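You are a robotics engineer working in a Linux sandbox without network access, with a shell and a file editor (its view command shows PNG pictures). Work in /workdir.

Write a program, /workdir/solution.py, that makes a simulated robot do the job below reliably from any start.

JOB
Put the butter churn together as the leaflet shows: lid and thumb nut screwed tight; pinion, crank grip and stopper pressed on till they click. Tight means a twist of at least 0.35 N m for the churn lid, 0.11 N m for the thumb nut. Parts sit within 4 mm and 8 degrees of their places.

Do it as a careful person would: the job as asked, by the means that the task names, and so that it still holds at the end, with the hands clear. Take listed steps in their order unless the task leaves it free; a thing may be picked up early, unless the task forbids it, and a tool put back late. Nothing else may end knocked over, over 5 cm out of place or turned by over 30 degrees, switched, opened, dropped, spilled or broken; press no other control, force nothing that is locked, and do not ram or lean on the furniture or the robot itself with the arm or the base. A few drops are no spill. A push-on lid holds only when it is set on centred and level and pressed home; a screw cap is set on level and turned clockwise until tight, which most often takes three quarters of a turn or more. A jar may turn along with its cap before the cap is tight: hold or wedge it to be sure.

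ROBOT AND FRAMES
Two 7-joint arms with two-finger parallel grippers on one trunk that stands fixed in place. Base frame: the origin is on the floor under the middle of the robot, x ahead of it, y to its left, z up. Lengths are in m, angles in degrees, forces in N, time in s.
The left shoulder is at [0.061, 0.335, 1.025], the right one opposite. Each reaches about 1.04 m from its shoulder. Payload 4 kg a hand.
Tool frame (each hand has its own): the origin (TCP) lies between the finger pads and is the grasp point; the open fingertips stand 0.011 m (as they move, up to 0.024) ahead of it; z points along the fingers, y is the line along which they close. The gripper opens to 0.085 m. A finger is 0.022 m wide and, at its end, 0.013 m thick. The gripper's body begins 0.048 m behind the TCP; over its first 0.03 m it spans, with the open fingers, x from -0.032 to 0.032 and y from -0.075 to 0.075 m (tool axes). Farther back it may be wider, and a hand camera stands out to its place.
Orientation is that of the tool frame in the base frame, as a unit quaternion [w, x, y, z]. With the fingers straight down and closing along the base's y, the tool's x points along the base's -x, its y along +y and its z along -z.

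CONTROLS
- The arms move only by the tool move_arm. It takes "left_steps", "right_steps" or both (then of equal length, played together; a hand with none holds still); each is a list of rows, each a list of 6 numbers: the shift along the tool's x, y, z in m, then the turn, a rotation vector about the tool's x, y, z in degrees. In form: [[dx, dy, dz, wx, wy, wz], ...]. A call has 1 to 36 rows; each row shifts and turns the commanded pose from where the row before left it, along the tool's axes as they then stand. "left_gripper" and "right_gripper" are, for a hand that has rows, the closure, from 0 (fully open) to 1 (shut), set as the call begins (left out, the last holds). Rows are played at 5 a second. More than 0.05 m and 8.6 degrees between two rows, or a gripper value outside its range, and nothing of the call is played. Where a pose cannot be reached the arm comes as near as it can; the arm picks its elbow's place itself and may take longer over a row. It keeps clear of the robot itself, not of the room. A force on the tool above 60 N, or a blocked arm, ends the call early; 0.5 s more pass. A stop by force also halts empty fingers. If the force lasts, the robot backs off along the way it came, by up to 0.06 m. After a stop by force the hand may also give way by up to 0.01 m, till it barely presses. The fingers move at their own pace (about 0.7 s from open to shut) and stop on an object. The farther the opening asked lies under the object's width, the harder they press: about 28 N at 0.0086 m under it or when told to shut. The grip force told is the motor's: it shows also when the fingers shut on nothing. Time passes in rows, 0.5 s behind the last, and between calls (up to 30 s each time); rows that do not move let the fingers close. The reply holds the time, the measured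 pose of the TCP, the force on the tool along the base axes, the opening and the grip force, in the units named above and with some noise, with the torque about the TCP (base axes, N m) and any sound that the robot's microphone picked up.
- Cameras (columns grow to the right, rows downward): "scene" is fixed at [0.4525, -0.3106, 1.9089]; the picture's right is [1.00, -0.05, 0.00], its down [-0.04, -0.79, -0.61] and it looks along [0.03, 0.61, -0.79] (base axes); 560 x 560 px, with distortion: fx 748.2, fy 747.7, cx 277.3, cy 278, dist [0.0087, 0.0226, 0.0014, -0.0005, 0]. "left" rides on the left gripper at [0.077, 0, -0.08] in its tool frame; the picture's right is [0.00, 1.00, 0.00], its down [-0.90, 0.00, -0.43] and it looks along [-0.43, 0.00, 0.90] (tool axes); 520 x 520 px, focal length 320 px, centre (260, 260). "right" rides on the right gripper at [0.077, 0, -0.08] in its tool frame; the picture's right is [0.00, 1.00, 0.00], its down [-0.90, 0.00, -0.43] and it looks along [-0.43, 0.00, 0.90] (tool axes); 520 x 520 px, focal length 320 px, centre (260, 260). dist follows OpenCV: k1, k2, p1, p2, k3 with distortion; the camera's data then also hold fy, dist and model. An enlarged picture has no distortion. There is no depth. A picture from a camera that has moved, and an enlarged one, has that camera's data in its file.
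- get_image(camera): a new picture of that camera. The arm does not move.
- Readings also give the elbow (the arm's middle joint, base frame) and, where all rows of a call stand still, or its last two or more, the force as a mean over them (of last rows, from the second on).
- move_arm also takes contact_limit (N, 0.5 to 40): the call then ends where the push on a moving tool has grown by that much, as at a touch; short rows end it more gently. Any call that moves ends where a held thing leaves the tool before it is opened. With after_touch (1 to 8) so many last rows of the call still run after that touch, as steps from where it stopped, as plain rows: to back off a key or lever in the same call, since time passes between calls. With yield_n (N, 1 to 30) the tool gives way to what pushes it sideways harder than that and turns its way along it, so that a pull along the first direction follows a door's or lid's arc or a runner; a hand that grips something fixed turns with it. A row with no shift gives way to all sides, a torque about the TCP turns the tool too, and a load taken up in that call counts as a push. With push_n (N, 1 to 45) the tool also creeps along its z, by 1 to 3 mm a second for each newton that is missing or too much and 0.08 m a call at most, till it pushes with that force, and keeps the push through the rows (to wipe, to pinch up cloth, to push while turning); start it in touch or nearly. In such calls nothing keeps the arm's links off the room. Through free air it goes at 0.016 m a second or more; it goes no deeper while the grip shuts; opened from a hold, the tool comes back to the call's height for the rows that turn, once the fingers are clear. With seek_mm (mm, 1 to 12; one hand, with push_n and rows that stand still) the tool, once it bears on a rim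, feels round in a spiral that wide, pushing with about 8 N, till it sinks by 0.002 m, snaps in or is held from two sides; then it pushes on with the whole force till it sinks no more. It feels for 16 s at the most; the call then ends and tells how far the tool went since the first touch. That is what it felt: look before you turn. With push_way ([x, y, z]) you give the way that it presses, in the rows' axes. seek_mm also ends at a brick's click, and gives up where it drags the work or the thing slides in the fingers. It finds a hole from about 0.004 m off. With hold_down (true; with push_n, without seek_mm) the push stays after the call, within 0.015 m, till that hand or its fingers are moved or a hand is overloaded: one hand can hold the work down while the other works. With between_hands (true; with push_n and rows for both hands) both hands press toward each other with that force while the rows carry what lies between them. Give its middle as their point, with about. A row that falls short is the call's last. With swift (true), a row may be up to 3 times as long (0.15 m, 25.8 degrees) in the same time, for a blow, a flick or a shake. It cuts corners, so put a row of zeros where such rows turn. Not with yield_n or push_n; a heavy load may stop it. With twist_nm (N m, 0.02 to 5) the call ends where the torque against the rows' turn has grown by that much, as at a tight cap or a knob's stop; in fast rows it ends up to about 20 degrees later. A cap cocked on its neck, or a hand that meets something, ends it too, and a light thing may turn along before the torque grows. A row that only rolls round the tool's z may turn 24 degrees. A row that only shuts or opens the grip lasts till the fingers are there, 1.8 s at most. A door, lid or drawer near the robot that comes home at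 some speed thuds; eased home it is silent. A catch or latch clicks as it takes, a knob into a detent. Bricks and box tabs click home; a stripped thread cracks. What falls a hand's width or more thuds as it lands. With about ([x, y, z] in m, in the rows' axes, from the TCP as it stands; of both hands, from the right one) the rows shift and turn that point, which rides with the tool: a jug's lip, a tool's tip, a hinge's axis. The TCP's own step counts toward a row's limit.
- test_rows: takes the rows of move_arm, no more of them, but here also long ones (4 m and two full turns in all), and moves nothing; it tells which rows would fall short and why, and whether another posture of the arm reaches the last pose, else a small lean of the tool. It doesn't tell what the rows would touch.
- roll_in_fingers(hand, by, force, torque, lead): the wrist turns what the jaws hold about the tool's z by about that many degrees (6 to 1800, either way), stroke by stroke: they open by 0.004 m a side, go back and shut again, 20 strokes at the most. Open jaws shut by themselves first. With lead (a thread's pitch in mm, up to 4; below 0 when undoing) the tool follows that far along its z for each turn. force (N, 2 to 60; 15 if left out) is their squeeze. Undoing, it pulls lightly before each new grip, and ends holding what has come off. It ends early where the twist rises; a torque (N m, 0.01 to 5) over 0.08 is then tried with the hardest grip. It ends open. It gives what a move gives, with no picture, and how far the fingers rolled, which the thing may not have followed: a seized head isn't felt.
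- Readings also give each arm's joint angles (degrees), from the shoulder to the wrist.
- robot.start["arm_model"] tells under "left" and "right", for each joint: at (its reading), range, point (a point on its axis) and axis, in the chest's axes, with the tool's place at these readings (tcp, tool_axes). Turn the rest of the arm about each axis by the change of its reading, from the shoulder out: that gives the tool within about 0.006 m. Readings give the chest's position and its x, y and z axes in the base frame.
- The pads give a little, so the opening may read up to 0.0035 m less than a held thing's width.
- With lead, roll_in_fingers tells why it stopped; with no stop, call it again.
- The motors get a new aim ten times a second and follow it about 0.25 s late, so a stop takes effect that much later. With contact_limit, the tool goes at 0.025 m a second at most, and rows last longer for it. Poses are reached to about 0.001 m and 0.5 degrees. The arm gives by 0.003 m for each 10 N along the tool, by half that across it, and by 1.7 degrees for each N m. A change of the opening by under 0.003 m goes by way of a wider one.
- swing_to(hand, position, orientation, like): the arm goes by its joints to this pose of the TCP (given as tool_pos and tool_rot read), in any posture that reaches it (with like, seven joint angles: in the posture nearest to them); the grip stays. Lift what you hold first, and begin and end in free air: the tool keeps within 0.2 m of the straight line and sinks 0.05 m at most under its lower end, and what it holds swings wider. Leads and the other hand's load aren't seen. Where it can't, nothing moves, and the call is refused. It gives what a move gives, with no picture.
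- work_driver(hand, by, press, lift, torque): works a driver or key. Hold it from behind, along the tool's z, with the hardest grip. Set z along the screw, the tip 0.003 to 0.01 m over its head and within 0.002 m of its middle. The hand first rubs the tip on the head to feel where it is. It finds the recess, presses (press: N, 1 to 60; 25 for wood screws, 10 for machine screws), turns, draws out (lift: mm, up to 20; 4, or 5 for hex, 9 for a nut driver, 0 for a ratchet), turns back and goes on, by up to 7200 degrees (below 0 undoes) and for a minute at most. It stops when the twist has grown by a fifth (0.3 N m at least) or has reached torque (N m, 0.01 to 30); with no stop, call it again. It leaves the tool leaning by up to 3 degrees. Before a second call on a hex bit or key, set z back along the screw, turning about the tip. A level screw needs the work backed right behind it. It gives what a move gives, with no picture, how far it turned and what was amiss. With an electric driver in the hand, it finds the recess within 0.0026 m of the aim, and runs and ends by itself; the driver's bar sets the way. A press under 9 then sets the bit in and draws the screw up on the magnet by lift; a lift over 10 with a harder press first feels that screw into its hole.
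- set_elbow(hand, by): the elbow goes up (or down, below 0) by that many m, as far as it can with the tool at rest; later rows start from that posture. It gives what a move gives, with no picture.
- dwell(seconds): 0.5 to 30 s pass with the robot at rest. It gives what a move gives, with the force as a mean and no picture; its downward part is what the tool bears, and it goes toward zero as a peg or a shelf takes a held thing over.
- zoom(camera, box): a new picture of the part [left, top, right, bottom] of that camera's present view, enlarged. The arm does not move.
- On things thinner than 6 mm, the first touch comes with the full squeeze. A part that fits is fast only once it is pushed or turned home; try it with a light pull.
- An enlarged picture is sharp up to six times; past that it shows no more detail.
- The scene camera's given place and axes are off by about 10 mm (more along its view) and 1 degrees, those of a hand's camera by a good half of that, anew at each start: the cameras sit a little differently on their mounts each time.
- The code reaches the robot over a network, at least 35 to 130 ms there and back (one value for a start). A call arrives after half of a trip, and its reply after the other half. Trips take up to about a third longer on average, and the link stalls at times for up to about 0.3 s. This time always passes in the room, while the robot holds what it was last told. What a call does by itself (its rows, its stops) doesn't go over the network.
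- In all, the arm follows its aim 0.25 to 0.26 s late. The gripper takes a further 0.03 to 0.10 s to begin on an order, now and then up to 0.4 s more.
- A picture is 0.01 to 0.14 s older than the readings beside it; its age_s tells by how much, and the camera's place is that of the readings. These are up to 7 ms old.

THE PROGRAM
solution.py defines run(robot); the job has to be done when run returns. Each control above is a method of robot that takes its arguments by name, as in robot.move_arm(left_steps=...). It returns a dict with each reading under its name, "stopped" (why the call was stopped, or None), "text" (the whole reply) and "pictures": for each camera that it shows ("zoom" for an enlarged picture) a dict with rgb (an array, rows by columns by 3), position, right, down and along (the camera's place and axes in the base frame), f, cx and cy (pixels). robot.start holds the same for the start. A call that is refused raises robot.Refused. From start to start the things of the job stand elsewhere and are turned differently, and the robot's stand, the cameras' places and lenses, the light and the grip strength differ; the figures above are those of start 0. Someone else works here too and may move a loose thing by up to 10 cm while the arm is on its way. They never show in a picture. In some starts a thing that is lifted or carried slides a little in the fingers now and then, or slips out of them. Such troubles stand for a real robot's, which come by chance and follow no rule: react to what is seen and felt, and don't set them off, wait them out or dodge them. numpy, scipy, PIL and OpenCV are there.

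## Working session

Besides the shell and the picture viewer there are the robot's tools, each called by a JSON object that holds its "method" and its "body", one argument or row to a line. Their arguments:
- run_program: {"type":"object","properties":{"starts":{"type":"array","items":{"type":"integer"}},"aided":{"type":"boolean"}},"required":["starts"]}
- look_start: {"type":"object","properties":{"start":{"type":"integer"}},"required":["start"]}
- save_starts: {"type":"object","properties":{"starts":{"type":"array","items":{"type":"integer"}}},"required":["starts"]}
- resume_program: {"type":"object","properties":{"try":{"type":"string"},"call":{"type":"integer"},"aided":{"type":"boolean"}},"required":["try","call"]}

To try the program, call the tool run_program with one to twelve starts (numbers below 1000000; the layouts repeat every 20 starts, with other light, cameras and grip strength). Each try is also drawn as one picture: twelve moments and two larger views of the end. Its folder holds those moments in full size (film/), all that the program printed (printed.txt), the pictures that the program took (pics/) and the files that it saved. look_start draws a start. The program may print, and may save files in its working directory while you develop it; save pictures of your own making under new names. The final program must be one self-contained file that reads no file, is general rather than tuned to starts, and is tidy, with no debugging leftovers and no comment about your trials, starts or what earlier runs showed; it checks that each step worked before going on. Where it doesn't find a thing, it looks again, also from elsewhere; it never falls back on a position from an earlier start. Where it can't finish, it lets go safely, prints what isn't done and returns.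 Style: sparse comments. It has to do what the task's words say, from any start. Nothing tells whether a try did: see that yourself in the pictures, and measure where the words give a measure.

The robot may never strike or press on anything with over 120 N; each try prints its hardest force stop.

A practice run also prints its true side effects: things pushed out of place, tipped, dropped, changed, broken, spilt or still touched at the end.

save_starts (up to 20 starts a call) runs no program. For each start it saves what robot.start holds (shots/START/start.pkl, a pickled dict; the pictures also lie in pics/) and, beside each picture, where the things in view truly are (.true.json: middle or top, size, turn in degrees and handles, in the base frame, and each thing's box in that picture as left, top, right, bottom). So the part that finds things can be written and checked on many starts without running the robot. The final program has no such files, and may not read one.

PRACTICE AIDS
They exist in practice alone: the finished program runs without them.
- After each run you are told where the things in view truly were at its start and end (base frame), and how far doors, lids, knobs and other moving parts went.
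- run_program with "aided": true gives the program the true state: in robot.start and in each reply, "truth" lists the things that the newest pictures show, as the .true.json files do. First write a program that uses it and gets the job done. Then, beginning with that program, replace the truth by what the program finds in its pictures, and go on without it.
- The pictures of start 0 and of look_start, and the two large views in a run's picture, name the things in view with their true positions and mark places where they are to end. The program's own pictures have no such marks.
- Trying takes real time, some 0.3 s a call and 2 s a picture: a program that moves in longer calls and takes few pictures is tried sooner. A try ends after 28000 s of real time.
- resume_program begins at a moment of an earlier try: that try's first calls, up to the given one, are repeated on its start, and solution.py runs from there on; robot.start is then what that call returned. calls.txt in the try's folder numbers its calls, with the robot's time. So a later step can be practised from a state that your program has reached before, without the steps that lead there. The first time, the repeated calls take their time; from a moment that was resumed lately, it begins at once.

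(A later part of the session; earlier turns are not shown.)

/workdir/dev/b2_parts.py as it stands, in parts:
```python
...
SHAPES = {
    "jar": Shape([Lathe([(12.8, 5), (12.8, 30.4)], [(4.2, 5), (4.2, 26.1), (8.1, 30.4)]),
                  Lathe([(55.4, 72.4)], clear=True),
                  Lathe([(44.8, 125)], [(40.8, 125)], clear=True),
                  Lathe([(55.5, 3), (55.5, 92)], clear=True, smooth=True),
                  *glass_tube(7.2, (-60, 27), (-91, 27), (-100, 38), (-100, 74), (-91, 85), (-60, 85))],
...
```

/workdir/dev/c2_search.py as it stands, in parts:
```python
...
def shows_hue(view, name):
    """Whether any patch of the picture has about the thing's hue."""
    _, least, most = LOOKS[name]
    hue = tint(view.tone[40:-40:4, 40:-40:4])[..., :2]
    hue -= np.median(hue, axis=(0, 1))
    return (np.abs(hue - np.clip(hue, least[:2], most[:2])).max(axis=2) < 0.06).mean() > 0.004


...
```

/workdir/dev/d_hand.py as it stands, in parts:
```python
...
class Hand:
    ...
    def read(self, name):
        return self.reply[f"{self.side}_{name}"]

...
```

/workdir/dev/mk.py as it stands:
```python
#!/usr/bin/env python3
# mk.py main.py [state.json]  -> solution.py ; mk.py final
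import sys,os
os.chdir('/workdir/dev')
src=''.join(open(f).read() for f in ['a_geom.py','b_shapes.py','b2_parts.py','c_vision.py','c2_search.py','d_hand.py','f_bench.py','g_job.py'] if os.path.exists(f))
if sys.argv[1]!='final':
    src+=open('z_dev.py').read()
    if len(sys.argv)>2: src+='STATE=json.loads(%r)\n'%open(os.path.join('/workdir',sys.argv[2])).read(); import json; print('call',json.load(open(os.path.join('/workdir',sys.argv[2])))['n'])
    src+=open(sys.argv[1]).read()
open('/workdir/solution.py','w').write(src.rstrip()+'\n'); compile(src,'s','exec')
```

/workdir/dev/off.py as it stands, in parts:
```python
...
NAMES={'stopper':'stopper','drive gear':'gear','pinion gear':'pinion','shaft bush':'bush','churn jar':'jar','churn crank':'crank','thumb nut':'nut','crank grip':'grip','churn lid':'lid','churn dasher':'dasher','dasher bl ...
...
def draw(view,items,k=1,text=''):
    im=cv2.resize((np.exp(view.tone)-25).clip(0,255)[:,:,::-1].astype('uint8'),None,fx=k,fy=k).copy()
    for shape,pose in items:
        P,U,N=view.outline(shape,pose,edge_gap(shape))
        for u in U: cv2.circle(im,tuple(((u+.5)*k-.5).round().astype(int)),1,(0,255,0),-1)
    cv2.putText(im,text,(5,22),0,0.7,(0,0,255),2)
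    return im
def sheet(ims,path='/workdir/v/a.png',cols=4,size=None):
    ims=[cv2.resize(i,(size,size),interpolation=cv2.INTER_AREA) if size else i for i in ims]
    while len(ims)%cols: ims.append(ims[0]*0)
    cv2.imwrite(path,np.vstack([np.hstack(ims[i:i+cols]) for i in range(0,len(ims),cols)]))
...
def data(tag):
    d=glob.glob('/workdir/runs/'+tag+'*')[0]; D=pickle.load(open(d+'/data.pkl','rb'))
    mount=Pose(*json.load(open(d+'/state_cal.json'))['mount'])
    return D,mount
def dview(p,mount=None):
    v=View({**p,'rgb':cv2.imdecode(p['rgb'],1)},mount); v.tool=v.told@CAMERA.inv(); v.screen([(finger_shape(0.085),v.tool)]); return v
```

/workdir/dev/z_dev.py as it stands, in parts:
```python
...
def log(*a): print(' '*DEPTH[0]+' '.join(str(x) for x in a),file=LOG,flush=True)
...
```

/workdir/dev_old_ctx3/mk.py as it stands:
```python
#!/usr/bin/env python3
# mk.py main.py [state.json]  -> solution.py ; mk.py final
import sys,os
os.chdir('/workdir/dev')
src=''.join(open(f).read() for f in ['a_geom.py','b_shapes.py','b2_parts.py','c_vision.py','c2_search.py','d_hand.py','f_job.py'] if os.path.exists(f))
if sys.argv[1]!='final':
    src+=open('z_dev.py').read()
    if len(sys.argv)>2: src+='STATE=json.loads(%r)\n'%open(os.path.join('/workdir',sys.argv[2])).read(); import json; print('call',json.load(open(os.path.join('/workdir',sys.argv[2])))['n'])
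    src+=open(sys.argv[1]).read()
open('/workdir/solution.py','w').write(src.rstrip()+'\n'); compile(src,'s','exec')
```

View /workdir/v/a.png

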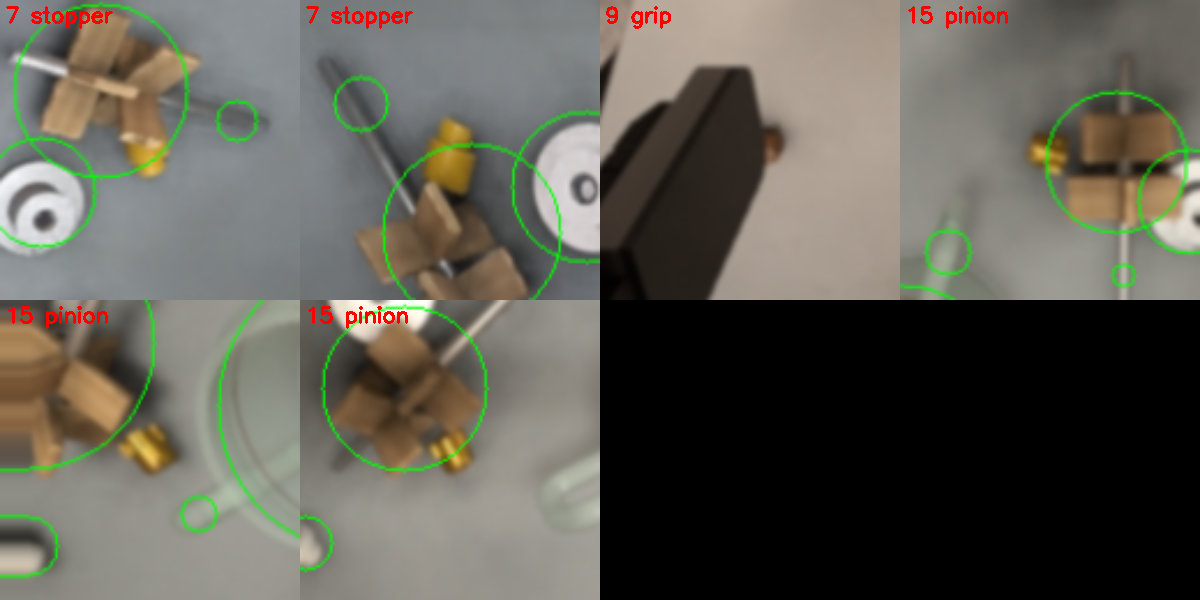

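```bash
cd /workdir; cat > dev/t21.py <<'E'
exec(open('/workdir/dev/off.py').read())
ims=[]
for tag in '8 9 13 14 15 16'.split():
    D,mount=data('021_start'+tag)
    for phase in ('first','dropped'):
        T={NAMES[k]:t for k,t in [p for p in D if p['tag'].startswith(phase)][-1]['truth'].items() if k in NAMES and 'block' not in k}
        for p in D:
            if p['tag']==phase+' zoom':
                for n in ('dasher','stopper'):
                    c=np.array(T[n]['centre'])
                    if np.linalg.norm((p['point']-c)[:2])<.5*SHAPES[n].reach:
                        v=dview(p,mount)
                        if not shows_hue(v,n): ims.append(draw(v,[],text=f'{tag} {n}'))
sheet(ims,size=260)
E
OMP_NUM_THREADS=1 python3 dev/t21.py
```

```text
(no output)
```

View /workdir/v/a.png

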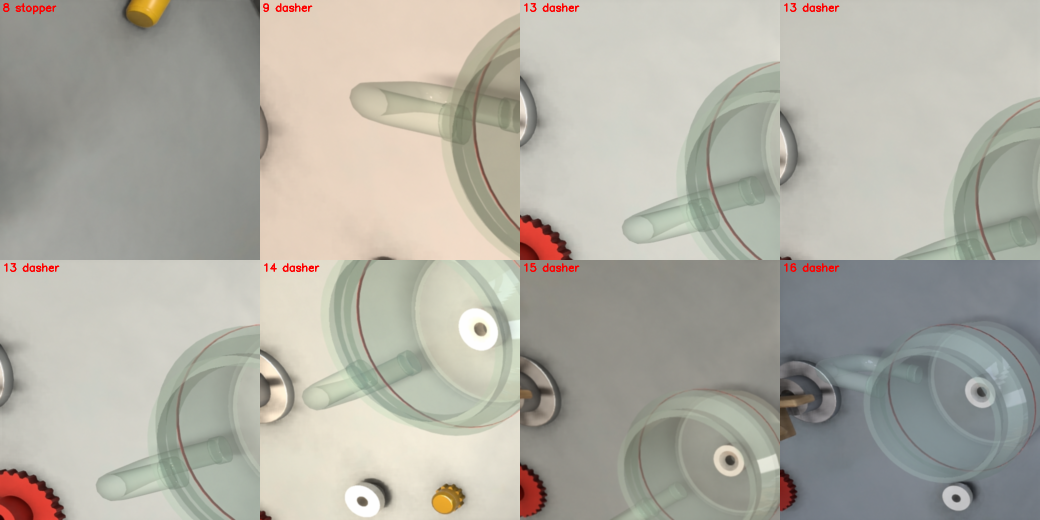

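```bash
cd /workdir; sed -i 's/view.tone\[40:-40:4, 40:-40:4\]/view.tone[::4, ::4]/' dev/c2_search.py; dev/mk.py e0.py; cat > dev/sum.py <<'E'
#!/usr/bin/env python3
import sys,glob,re
for d in sorted(glob.glob('/workdir/runs/'+sys.argv[1]+'*')):
    L=open(d+'/log.txt').read(); print(d.split('/')[-1],*re.findall(r'RES .*',L),'pops',L.count('heard: pop'),'seeks',L.count('seek_mm'),'thuds',L.count('thud'),'putdown',L.count('> put_down'),'skews',[x for x in re.findall(r'grip (\w+) s=(\S+) skew (\S+)',L) if float(x[2])>3 or float(x[1])<.5][:8])
E
chmod +x dev/sum.py
```

```text
(no output)
```

{"method": "run_program", "body": {
  "starts": [4,6,10,13,17,0],
  "aided": true
}}

```text
start 4: the program ran to its end; ended at 626 s after 264 calls; force stops 0; side effects: none; picture: runs/025_start4/film.png
truly, at the start (base frame, m): churn jar middle [0.562, 0.542, 0.802], turned -17.0 degrees; churn dasher middle [0.425, 0.644, 0.829], turned 74.0 degrees; shaft bush middle [0.358, 0.429, 0.75], turned 74.0 degrees; drive gear middle [0.299, 0.68, 0.752], turned 55.0 degrees; churn crank middle [0.561, 0.274, 0.756], turned 3.0 degrees; churn lid middle [0.681, 0.406, 0.782], turned -34.0 degrees; pinion gear middle [0.429, 0.482, 0.75], turned 82.0 degrees; thumb nut middle [0.734, 0.306, 0.751], turned 8.0 degrees; crank grip middle [0.66, 0.157, 0.762], turned 79.0 degrees; stopper middle [0.327, 0.612, 0.754], turned 32.0 degrees; dasher block middle [0.425, 0.644, 0.754], turned 74.0 degrees
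truly, at the end (base frame, m): churn jar middle [0.573, 0.548, 0.802], turned -25.0 degrees; churn dasher middle [0.597, 0.537, 0.828], turned 46.0 degrees; shaft bush middle [0.597, 0.537, 0.883], turned 78.0 degrees; drive gear middle [0.631, 0.524, 0.906], turned 8.0 degrees; churn crank middle [0.657, 0.508, 0.934], turned -32.0 degrees; churn lid middle [0.597, 0.537, 0.896], turned -20.0 degrees; pinion gear middle [0.597, 0.537, 0.904], turned 101.0 degrees; thumb nut middle [0.631, 0.524, 0.942], turned -99.0 degrees; crank grip middle [0.683, 0.492, 0.951], turned 107.0 degrees; stopper middle [0.565, 0.548, 0.885], turned 2.0 degrees; dasher block middle [0.425, 0.644, 0.754], turned 74.0 degrees
The churn is put together.

start 6: the program ran to its end; ended at 711 s after 301 calls; force stops 0; side effects: none; picture: runs/025_start6/film.png
truly, at the start (base frame, m): churn jar middle [0.5, 0.509, 0.802], turned -45.0 degrees; churn dasher middle [0.527, 0.688, 0.829], turned 25.0 degrees; shaft bush middle [0.421, 0.4, 0.75], turned 36.0 degrees; drive gear middle [0.394, 0.639, 0.752], turned 78.0 degrees; churn crank middle [0.58, 0.294, 0.756], turned -39.0 degrees; churn lid middle [0.708, 0.418, 0.782], turned -22.0 degrees; pinion gear middle [0.326, 0.54, 0.75], turned 72.0 degrees; thumb nut middle [0.527, 0.251, 0.751], turned 47.0 degrees; crank grip middle [0.785, 0.32, 0.762], turned 28.0 degrees; stopper middle [0.337, 0.677, 0.754], turned 66.0 degrees; dasher block middle [0.527, 0.688, 0.754], turned 25.0 degrees; churn leaflet middle [0.744, 0.755, 0.873], turned -38.0 degrees
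truly, at the end (base frame, m): churn jar middle [0.509, 0.513, 0.802], turned -58.0 degrees; churn dasher middle [0.523, 0.49, 0.828], turned -12.0 degrees; shaft bush middle [0.524, 0.49, 0.883], turned -58.0 degrees; drive gear middle [0.543, 0.461, 0.906], turned 30.0 degrees; churn crank middle [0.554, 0.432, 0.934], turned -71.0 degrees; churn lid middle [0.523, 0.49, 0.896], turned -55.0 degrees; pinion gear middle [0.523, 0.49, 0.904], turned 27.0 degrees; thumb nut middle [0.544, 0.461, 0.942], turned -55.0 degrees; crank grip middle [0.564, 0.403, 0.951], turned 48.0 degrees; stopper middle [0.504, 0.518, 0.885], turned 2.0 degrees
The churn is put together.
bush@142:T it does not go on; bush@152:T it does not go on

start 10: the program ran to its end; ended at 691 s after 312 calls; force stops 0; side effects: none; picture: runs/025_start10/film.png
truly, at the start (base frame, m): churn jar middle [0.562, 0.515, 0.802], turned -22.0 degrees; churn dasher middle [0.382, 0.588, 0.829], turned 64.0 degrees; shaft bush middle [0.425, 0.47, 0.75], turned 60.0 degrees; drive gear middle [0.287, 0.715, 0.752], turned 40.0 degrees; churn crank middle [0.471, 0.373, 0.756], turned -35.0 degrees; churn lid middle [0.687, 0.361, 0.782], turned -20.0 degrees; pinion gear middle [0.312, 0.634, 0.75], turned 38.0 degrees; thumb nut middle [0.654, 0.244, 0.751], turned 68.0 degrees; crank grip middle [0.618, 0.206, 0.762], turned 23.0 degrees; stopper middle [0.479, 0.684, 0.754], turned 15.0 degrees; churn leaflet middle [0.679, 0.695, 0.873], turned -46.0 degrees; dasher block middle [0.382, 0.588, 0.754], turned 64.0 degrees
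truly, at the end (base frame, m): churn jar middle [0.572, 0.519, 0.802], turned -31.0 degrees; churn dasher middle [0.594, 0.506, 0.828], turned 30.0 degrees; shaft bush middle [0.594, 0.506, 0.883], turned 38.0 degrees; drive gear middle [0.626, 0.488, 0.906], turned -12.0 degrees; churn crank middle [0.648, 0.468, 0.934], turned -43.0 degrees; churn lid middle [0.594, 0.506, 0.896], turned -29.0 degrees; pinion gear middle [0.594, 0.506, 0.904], turned 18.0 degrees; thumb nut middle [0.626, 0.488, 0.942], turned 33.0 degrees; crank grip middle [0.67, 0.447, 0.951], turned 41.0 degrees; stopper middle [0.565, 0.522, 0.885], turned -13.0 degrees; dasher block middle [0.382, 0.586, 0.754], turned 63.0 degrees
The churn is put together.
gear@198:L it left the fingers

start 13: the program ran to its end; ended at 623 s after 279 calls; force stops 0; side effects: none; picture: runs/025_start13/film.png
truly, at the start (base frame, m): churn jar middle [0.535, 0.504, 0.802], turned -31.0 degrees; churn dasher middle [0.431, 0.663, 0.829], turned 17.0 degrees; shaft bush middle [0.362, 0.416, 0.75], turned 52.0 degrees; drive gear middle [0.361, 0.601, 0.752], turned 43.0 degrees; churn crank middle [0.446, 0.369, 0.756], turned -50.0 degrees; churn lid middle [0.68, 0.384, 0.782], turned -36.0 degrees; pinion gear middle [0.329, 0.521, 0.75], turned 37.0 degrees; thumb nut middle [0.603, 0.23, 0.751], turned 82.0 degrees; crank grip middle [0.783, 0.247, 0.762], turned 18.0 degrees; stopper middle [0.305, 0.657, 0.754], turned 62.0 degrees; dasher block middle [0.431, 0.663, 0.754], turned 17.0 degrees
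truly, at the end (base frame, m): churn jar middle [0.541, 0.505, 0.802], turned -40.0 degrees; churn dasher middle [0.561, 0.487, 0.828], turned -10.0 degrees; shaft bush middle [0.561, 0.487, 0.883], turned 8.0 degrees; drive gear middle [0.586, 0.462, 0.906], turned 18.0 degrees; churn crank middle [0.604, 0.437, 0.934], turned -56.0 degrees; churn lid middle [0.562, 0.488, 0.896], turned -46.0 degrees; pinion gear middle [0.561, 0.487, 0.904], turned 20.0 degrees; thumb nut middle [0.587, 0.462, 0.942], turned -14.0 degrees; crank grip middle [0.621, 0.411, 0.951], turned 33.0 degrees; stopper middle [0.538, 0.512, 0.885], turned 7.0 degrees; dasher block middle [0.431, 0.663, 0.754], turned 17.0 degrees
The churn is put together.
bush@146:T it does not go on

start 17: the program ran to its end; ended at 726 s after 329 calls; force stops 0; side effects: none; picture: runs/025_start17/film.png
truly, at the start (base frame, m): churn jar middle [0.579, 0.514, 0.802], turned -51.0 degrees; churn dasher middle [0.457, 0.612, 0.829], turned 77.0 degrees; shaft bush middle [0.388, 0.464, 0.75], turned 43.0 degrees; drive gear middle [0.292, 0.626, 0.752], turned 31.0 degrees; churn crank middle [0.444, 0.4, 0.756], turned -39.0 degrees; churn lid middle [0.682, 0.381, 0.782], turned -36.0 degrees; pinion gear middle [0.36, 0.656, 0.75], turned 61.0 degrees; thumb nut middle [0.659, 0.268, 0.751], turned 62.0 degrees; crank grip middle [0.701, 0.159, 0.762], turned 50.0 degrees; stopper middle [0.396, 0.722, 0.754], turned 50.0 degrees; dasher block middle [0.457, 0.612, 0.754], turned 77.0 degrees
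truly, at the end (base frame, m): churn jar middle [0.582, 0.514, 0.802], turned -53.0 degrees; churn dasher middle [0.598, 0.493, 0.828], turned 57.0 degrees; shaft bush middle [0.598, 0.493, 0.883], turned 26.0 degrees; drive gear middle [0.621, 0.465, 0.906], turned -17.0 degrees; churn crank middle [0.638, 0.44, 0.934], turned -57.0 degrees; churn lid middle [0.598, 0.493, 0.896], turned -50.0 degrees; pinion gear middle [0.598, 0.493, 0.904], turned -9.0 degrees; thumb nut middle [0.621, 0.466, 0.942], turned -39.0 degrees; crank grip middle [0.654, 0.414, 0.951], turned 68.0 degrees; stopper middle [0.576, 0.519, 0.885], turned -10.0 degrees; dasher block middle [0.456, 0.612, 0.754], turned 77.0 degrees
The churn is put together.
lid@115:L it left the fingers

start 0: the program ran to its end; ended at 631 s after 256 calls; force stops 0; side effects: none; picture: runs/025_start0/film.png
truly, at the start (base frame, m): churn jar middle [0.559, 0.545, 0.802], turned -41.0 degrees; churn dasher middle [0.431, 0.673, 0.829], turned 10.0 degrees; shaft bush middle [0.323, 0.51, 0.75], turned 50.0 degrees; drive gear middle [0.275, 0.688, 0.752], turned 51.0 degrees; churn crank middle [0.519, 0.332, 0.756], turned -53.0 degrees; churn lid middle [0.679, 0.374, 0.782], turned -22.0 degrees; pinion gear middle [0.406, 0.561, 0.75], turned 73.0 degrees; thumb nut middle [0.602, 0.255, 0.751], turned 55.0 degrees; crank grip middle [0.802, 0.265, 0.762], turned 57.0 degrees; stopper middle [0.377, 0.773, 0.754], turned 35.0 degrees; dasher block middle [0.431, 0.673, 0.754], turned 10.0 degrees
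truly, at the end (base frame, m): churn jar middle [0.563, 0.545, 0.802], turned -43.0 degrees; churn dasher middle [0.583, 0.527, 0.828], turned -12.0 degrees; shaft bush middle [0.583, 0.526, 0.883], turned 30.0 degrees; drive gear middle [0.609, 0.502, 0.906], turned 14.0 degrees; churn crank middle [0.627, 0.478, 0.934], turned -53.0 degrees; churn lid middle [0.582, 0.526, 0.896], turned -43.0 degrees; pinion gear middle [0.583, 0.527, 0.904], turned 50.0 degrees; thumb nut middle [0.609, 0.502, 0.942], turned -41.0 degrees; crank grip middle [0.645, 0.453, 0.951], turned 73.0 degrees; stopper middle [0.557, 0.549, 0.885], turned -17.0 degrees; dasher block middle [0.431, 0.672, 0.754], turned 10.0 degrees
The churn is put together.
```

```bash
cd /workdir; dev/sum.py 025
```

```text
025_start0 RES 272 MB 126 s pops 0 seeks 0 thuds 0 putdown 0 skews [('grip', '0.64', '8.2'), ('grip', '0.62', '8.1'), ('grip', '0.63', '8.1')]
025_start10 RES 284 MB 138 s pops 0 seeks 0 thuds 0 putdown 0 skews []
025_start13 RES 282 MB 116 s pops 0 seeks 0 thuds 0 putdown 0 skews [('lid', '0.61', '4.0'), ('grip', '0.61', '8.0'), ('grip', '0.61', '8.0'), ('grip', '0.62', '7.9')]
025_start17 RES 291 MB 162 s pops 0 seeks 0 thuds 0 putdown 1 skews [('lid', '0.63', '16.2')]
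025_start4 RES 292 MB 111 s pops 0 seeks 0 thuds 0 putdown 0 skews [('grip', '0.58', '8.1'), ('grip', '0.61', '8.7'), ('grip', '0.62', '8.3')]
025_start6 RES 271 MB 169 s pops 0 seeks 0 thuds 0 putdown 0 skews [('bush', '0.87', '7.8'), ('bush', '0.90', '7.8'), ('bush', '0.89', '7.9'), ('bush', '0.88', '7.3'), ('bush', '0.89', '7.4'), ('bush', '0.89', '6.8'), ('bush', '0.89', '6.8'), ('crank', '0.72', '3.3')]
```

```bash
cd /workdir && ls dev && wc -l dev/[a-g]_*.py dev/b2_parts.py dev/c2_search.py && ls
```

```text
a_geom.py
b2_parts.py
b_shapes.py
c2_search.py
c_vision.py
d_hand.py
e0.py
e1.py
e10.py
e11.py
e12.py
e2.py
e3.py
e4.py
e5.py
e6.py
e7.py
e8.py
e9.py
ed.py
f_bench.py
g_job.py
geo.py
lg.sh
lib0.py
mk.py
off.py
ortho.py
ov.py
sum.py
t1.py
t10.py
t11.py
t12.py
t13.py
t14.py
t15.py
t16.py
t17.py
t18.py
t19.py
t2.py
t20.py
t21.py
t3.py
t4.py
t5.py
t6.py
t7.py
t8.py
t9.py
z_dev.py
   87 dev/a_geom.py
  144 dev/b_shapes.py
  175 dev/c_vision.py
  241 dev/d_hand.py
  393 dev/f_bench.py
  281 dev/g_job.py
   84 dev/b2_parts.py
  144 dev/c2_search.py
 1549 total
dev
dev_old_ctx3
pics
runs
shots
solution.py
start0
v
```

```bash
cd /workdir && cat dev/g_job.py
```

```text
# ----------------------------------------------------------------- the job

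class Job(Bench):
    surveyed = False

    def seat(self, name):
        host, place, _ = SEATS[name]
        return self.at[host] @ Pose(np.multiply(place, MM))

    def yaws_for(self, name):
        """The lid and the crank are to end pointing away from the handle, the gear's teeth between the pinion's."""
        if name == "gear":
            phase = wrap(self.at["lid"].yaw - self.at["pinion"].yaw, 36) / 36
            return (np.arange(26) + phase - 0.5) * 360 / 26
        return {"lid": [-6], "crank": [3]}.get(name, range(0, 360, 10))

    def places(self, name):
        return [(yaw, self.seat(name) @ Pose(R=spin(yaw))) for yaw in self.yaws_for(name)]

    def reaches(self, places, in_hand):
        return any(workable(place @ in_hand.inv()) for _, place in places)

    def upright_grasps(self, name):
        """For a far seat the hand has to lean."""
        places = self.places(name)
        for cost, tool in super().upright_grasps(name):
            yield cost + 15 * (not self.reaches(places, tool.inv() @ self.at[name])), tool

    @property
    def clicked(self):
        return self.hand.heard.rfind("snap") > self.hand.heard.rfind("pop")

    def on_seat(self, name):
        off = self.seat(name).inv() @ self.at[name]
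        low, high = -0.009 if name in SCREWED else -0.004, 0.006 if name in PRESSED else 0.003
        turned = name == "crank" and abs(wrap(off.yaw - self.yaws_for(name)[0])) > 15
        return np.hypot(*off.p[:2]) < 0.006 and low < off.p[2] < high and off.tilt < 9 and not turned

    # ---- looking at the churn

    def sight_churn(self, name, swing):
        fit = locate(self.picture_of(name), SHAPES[name], [self.at[name]], 0.012, ON_TABLE, swing)
        if fit.score < GOOD:
            self.forget(name)
            self.search(name)
            raise Trouble("the churn is not where it was")
        self.put(name, fit.pose)

    def shaft_tip(self, shape):
        """The dasher leans a little in its bearing; `shape` is as much of it as shows."""
        guess = Pose(self.seat("dasher").p, spin(self.at["dasher"].yaw))
        view = self.hand.look(guess(shape.middle), 2 * shape.reach + 0.03)
        view.screen(view.screens + self.things(view, ["dasher"]))
        return best(refine([view], shape, pose, (0.3, 0.3, 0.3, 0.7, 0.7, 8), hinge=(0, 0, 0.012))
                    for pose in leanings(guess, 0.8, 1.6)).pose(UP * shape.height)

    def sight_on_seat(self, name, swing, heights=(0,)):
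        """The best fit of a part on its seat, or that much above it; the crank droops on its post."""
        seat = self.seat(name)
        if name in self.at:
            seat = seat @ Pose(R=spin(self.at[name].yaw - seat.yaw))
        view, guesses = self.picture_of(name, seat), [seat.raised(h) for h in heights]
        if name == "crank":
            droop = turn((0, 1, 0), 1.5 if "nut" in self.churn else 5)
            guesses, swing = [seat @ Pose(R=spin(a) @ droop) for a in np.arange(-swing, swing + 1, 2)], 0
        return locate(view, SHAPES[name], guesses, 0.006, (1, 1, 0.7, 0.5, 0.5, 5), swing)

    def find(self, name):
        """A part that fell near the churn may have landed on its seat."""
        seat, fit = self.seat(name), Fit(None, 0.0)
        if np.linalg.norm((self.last_seen.get(name, SHOULDER) - seat.p)[:2]) < 0.05:
            self.travel(above(seat.p, self.table + 0.28), WIDEST)
            fit = self.sight_on_seat(name, 180, (0, 0.003) if name in PRESSED else (0,))
        if fit.score > 0.75 or self.search(name):
            if fit.score < GOOD:
                self.last_seen[name] = seat.p
                raise Trouble("it is nowhere to be seen")
            self.at[name] = fit.pose

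    # ---- fitting

    def hover(self, place, host):
        """Bring the held part near `place`, with the camera on the churn, and sight that."""
        top = max(self.at[name](SHAPES[name].skin)[:, 2].max() for name in self.churn)
        tool = self.tool_for(place.at_height(top + 0.025))
        camera, target = tool @ CAMERA, self.middle(host)
        ray = camera.R @ [0, -0.47 if self.held == "lid" else -0.33, 1]
        self.travel(within_reach(tool.shifted(target - camera.p - ray * (target - camera.p)[2] / ray[2])))
        self.sight_churn(host, 0 if self.held == "lid" else 10)

    def insist_on_grip(self):
        self.check_grip()
        if not self.well_held():
            raise Trouble("it has slid in the fingers")

    def set_on(self, name):
        """Slide the held part onto its seat."""
        _, yaw, place = self.choose([(0, self.tool_for(place), yaw, place) for yaw, place in self.places(name)],
                                    self.hand.opening + 0.012, self.obstacles())
        self.hover(place, "lid" if "lid" in self.churn else "jar")
        if name == "grip":
            self.at["crank"] = self.sight_on_seat("crank", 10).pose
        seat = self.seat(name) @ Pose(R=spin(yaw))
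        over = seat.shifted(seat.axis * SEATS[name][2] * MM)
        if name == "lid":
            over.p[:2] = self.shaft_tip(SHAPES["dasher"])[:2]
        self.insist_on_grip()
        self.travel(self.tool_for(over.raised(0.115 if name == "dasher" else 0.035)))
        self.insist_on_grip()
        if name == "bush":
            over.p[:2] = self.shaft_tip(SHAFT_END)[:2]
        if self.lower(over.raised(0.02 if name == "lid" else 0.006)) or not self.slide_on(seat, over):
            raise Trouble("it does not go on")
        self.seated = True

    def slide_on(self, seat, over):
        """Lower the held part from `over`; whether it came to bear on its seat."""
        hand, sought = self.hand, self.held == "bush"
        for _ in range(6):
            entering = self.load.p[2] > over.p[2] - 0.005 > seat.p[2]
            self.lower(*[over.raised(-0.007)] * int(entering), seat.raised(-0.002))
            before = self.load.p[2]
            if not self.clicked:
                hand.press(7)
            height = self.load.p[2]
            if self.clicked or height < seat.p[2] + 0.002:
                return height > seat.p[2] - 0.004
            if height > before - 0.001:
                if height < over.p[2] - 0.004 or sought:
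                    return self.held in PRESSED and height < over.p[2] - 0.004
                hand.press(8, seek_mm=3)
                sought = True
        return False

    def press_home(self):
        for force in (7, 12, 18):
            if not self.clicked:
                self.hand.press(force)
        self.release()
        if not self.clicked:
            raise Trouble("it does not click")

    def regrip_lid(self):
        hand = self.hand
        grasp = hand.pose.turned(spin(180), self.load.p)
        self.release(0.016)
        hand.go(hand.pose.raised(0.085))
        hand.go(*(blend(hand.aim, grasp.raised(0.085), s) for s in (1 / 3, 2 / 3, 1)))
        hand.lift_elbow()
        hand.go(grasp.raised(0.05), speed=0.015)
        hand.go(grasp, speed=0.005, contact_limit=6)
        self.close_on("lid", PARTS["lid"].width)
        self.seated = True

    def screw_lid(self):
        """Pressing down keeps the jar from turning along."""
        hand, seat, snug, strained = self.hand, self.seat("lid"), False, 0
        for _ in range(40):
            room = wrist_turn(hand.aim) + 275
            if room < 5:
                self.regrip_lid()
            elif not snug:
                snug = hand.press(14, hand.clockwise(room, seat.p, 8), twist_nm=0.17)
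            else:
                hand.press(25 if strained < 8 else 35, hand.clockwise(4.5, seat.p, 1.5) + [STILL] * 3)
                strained += 1
                if hand.read("wrist_torque")[2] > 0.5:
                    break
        else:
            raise GiveUp("the lid does not get tight")
        if seat.p[2] - self.load.p[2] < 0.004:
            raise GiveUp("the lid binds on its thread")
        self.release(0.016)
        self.at["lid"] = Pose(self.at["jar"].p + UP * LID_TIGHT, spin(self.at["lid"].yaw))
        self.churn.append("lid")
        self.travel(Pose(self.at["lid"].p + UP * 0.15, pointing(self.at["jar"].yaw)))
        hand.lift_elbow()
        self.at["lid"] = locate(self.picture_of("lid"), SHAPES["lid"], [self.at["lid"]], 0.012, ON_TABLE, 40).pose

    def screw_nut(self):
        """Spin it down, then tighten it while pressing down, which keeps the jar from turning along."""
        hand, seat = self.hand, self.seat("nut")
        for _ in range(8):
            snug = hand.note(self.robot.roll_in_fingers(hand=hand.side, by=1800, force=20, torque=0.07, lead=NUT_PITCH))
            hand.aim = hand.pose
            if snug:
                back = np.clip(-150 - wrist_turn(hand.aim), 0, None)
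                hand.go(*(hand.aim.turned(spin(back * s), hand.aim.p) for s in (0.5, 1)))
                hand.set_fingers(0)
                if hand.press(7, hand.clockwise(52, hand.aim.p, 1.5), twist_nm=0.16):
                    break
        else:
            raise GiveUp("the nut does not get tight")
        self.release()
        hand.go(hand.pose.raised(0.06), speed=0.02)
        self.at["nut"] = self.sight_on_seat("nut", 180, (-NUT_TRAVEL, -NUT_TRAVEL / 2, 0)).pose
        if seat.p[2] - self.at["nut"].p[2] < NUT_TRAVEL / 2:
            raise GiveUp("the nut binds on its thread")
        self.churn.append("nut")
        self.at["crank"] = self.sight_on_seat("crank", 50).pose

    def fasten(self, name):
        """Make the part on its seat fast, let go of it and see that it stays there."""
        if not self.held and name in PRESSED + SCREWED:
            self.take_hold(name)
            self.seated = True
        if name in SCREWED:
            return self.screw_lid() if name == "lid" else self.screw_nut()
        if self.held:
            self.press_home() if name in PRESSED else self.release(0.022 if name == "dasher" else 0.012)
            self.hand.go(backed(self.hand.pose, 0.06), speed=0.02)
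            fit = self.sight_on_seat(name, 20)
            self.at[name] = fit.pose
            if name not in PRESSED and not (fit.score > POOR and self.on_seat(name)):
                self.forget(name)
                raise Trouble("it did not stay on its seat")
        self.churn.append(name)

    def advance(self, name):
        """Do what comes next for this part."""
        if name not in self.at:
            self.find(name)
        elif self.seated or not self.held and self.on_seat(name):
            self.fasten(name)
        elif not self.held:
            self.pick(name)
        elif self.well_held() and self.reaches(self.places(name), self.in_hand):
            self.set_on(name)
        else:
            self.put_down()

    def look_round(self):
        self.survey()
        self.travel(above(self.at["jar"].p, self.table + 0.28))
        self.sight_churn("jar", 180)
        self.surveyed = True

    def persist(self, step, done):
        troubles = []
        for _ in range(40):
            if done() or len(troubles) > 9:
                break
            try:
                step()
            except (Trouble, self.robot.Refused) as trouble:
                troubles.append(str(trouble))
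                self.awkward.append(self.chosen)
                if isinstance(trouble, Lost):
                    self.lose()
        if not done():
            raise GiveUp(troubles[-1] if troubles else "it cannot be grasped squarely")

    def assemble(self):
        Hand(self.robot, "right").go(PARKED)
        self.persist(self.look_round, lambda: self.surveyed)
        for name in ORDER:
            self.hand.heard = ""
            self.persist(lambda: self.advance(name), lambda: name in self.churn)

    def withdraw(self):
        """Put down what is held and take the hand clear."""
        for _ in range(4):
            try:
                if self.held:
                    self.put_down()
                return self.travel(CLEAR)
            except Lost:
                self.lose()
            except (Trouble, GiveUp, self.robot.Refused) as trouble:
                print("Withdrawing:", trouble)


def run(robot):
    job = Job(robot)
    try:
        job.assemble()
    except (Trouble, GiveUp, robot.Refused) as reason:
        print(f"Stopped: {reason}. Not fitted:", ", ".join(name for name in ORDER if name not in job.churn))
    else:
        print("The churn is put together.")
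    job.withdraw()
```

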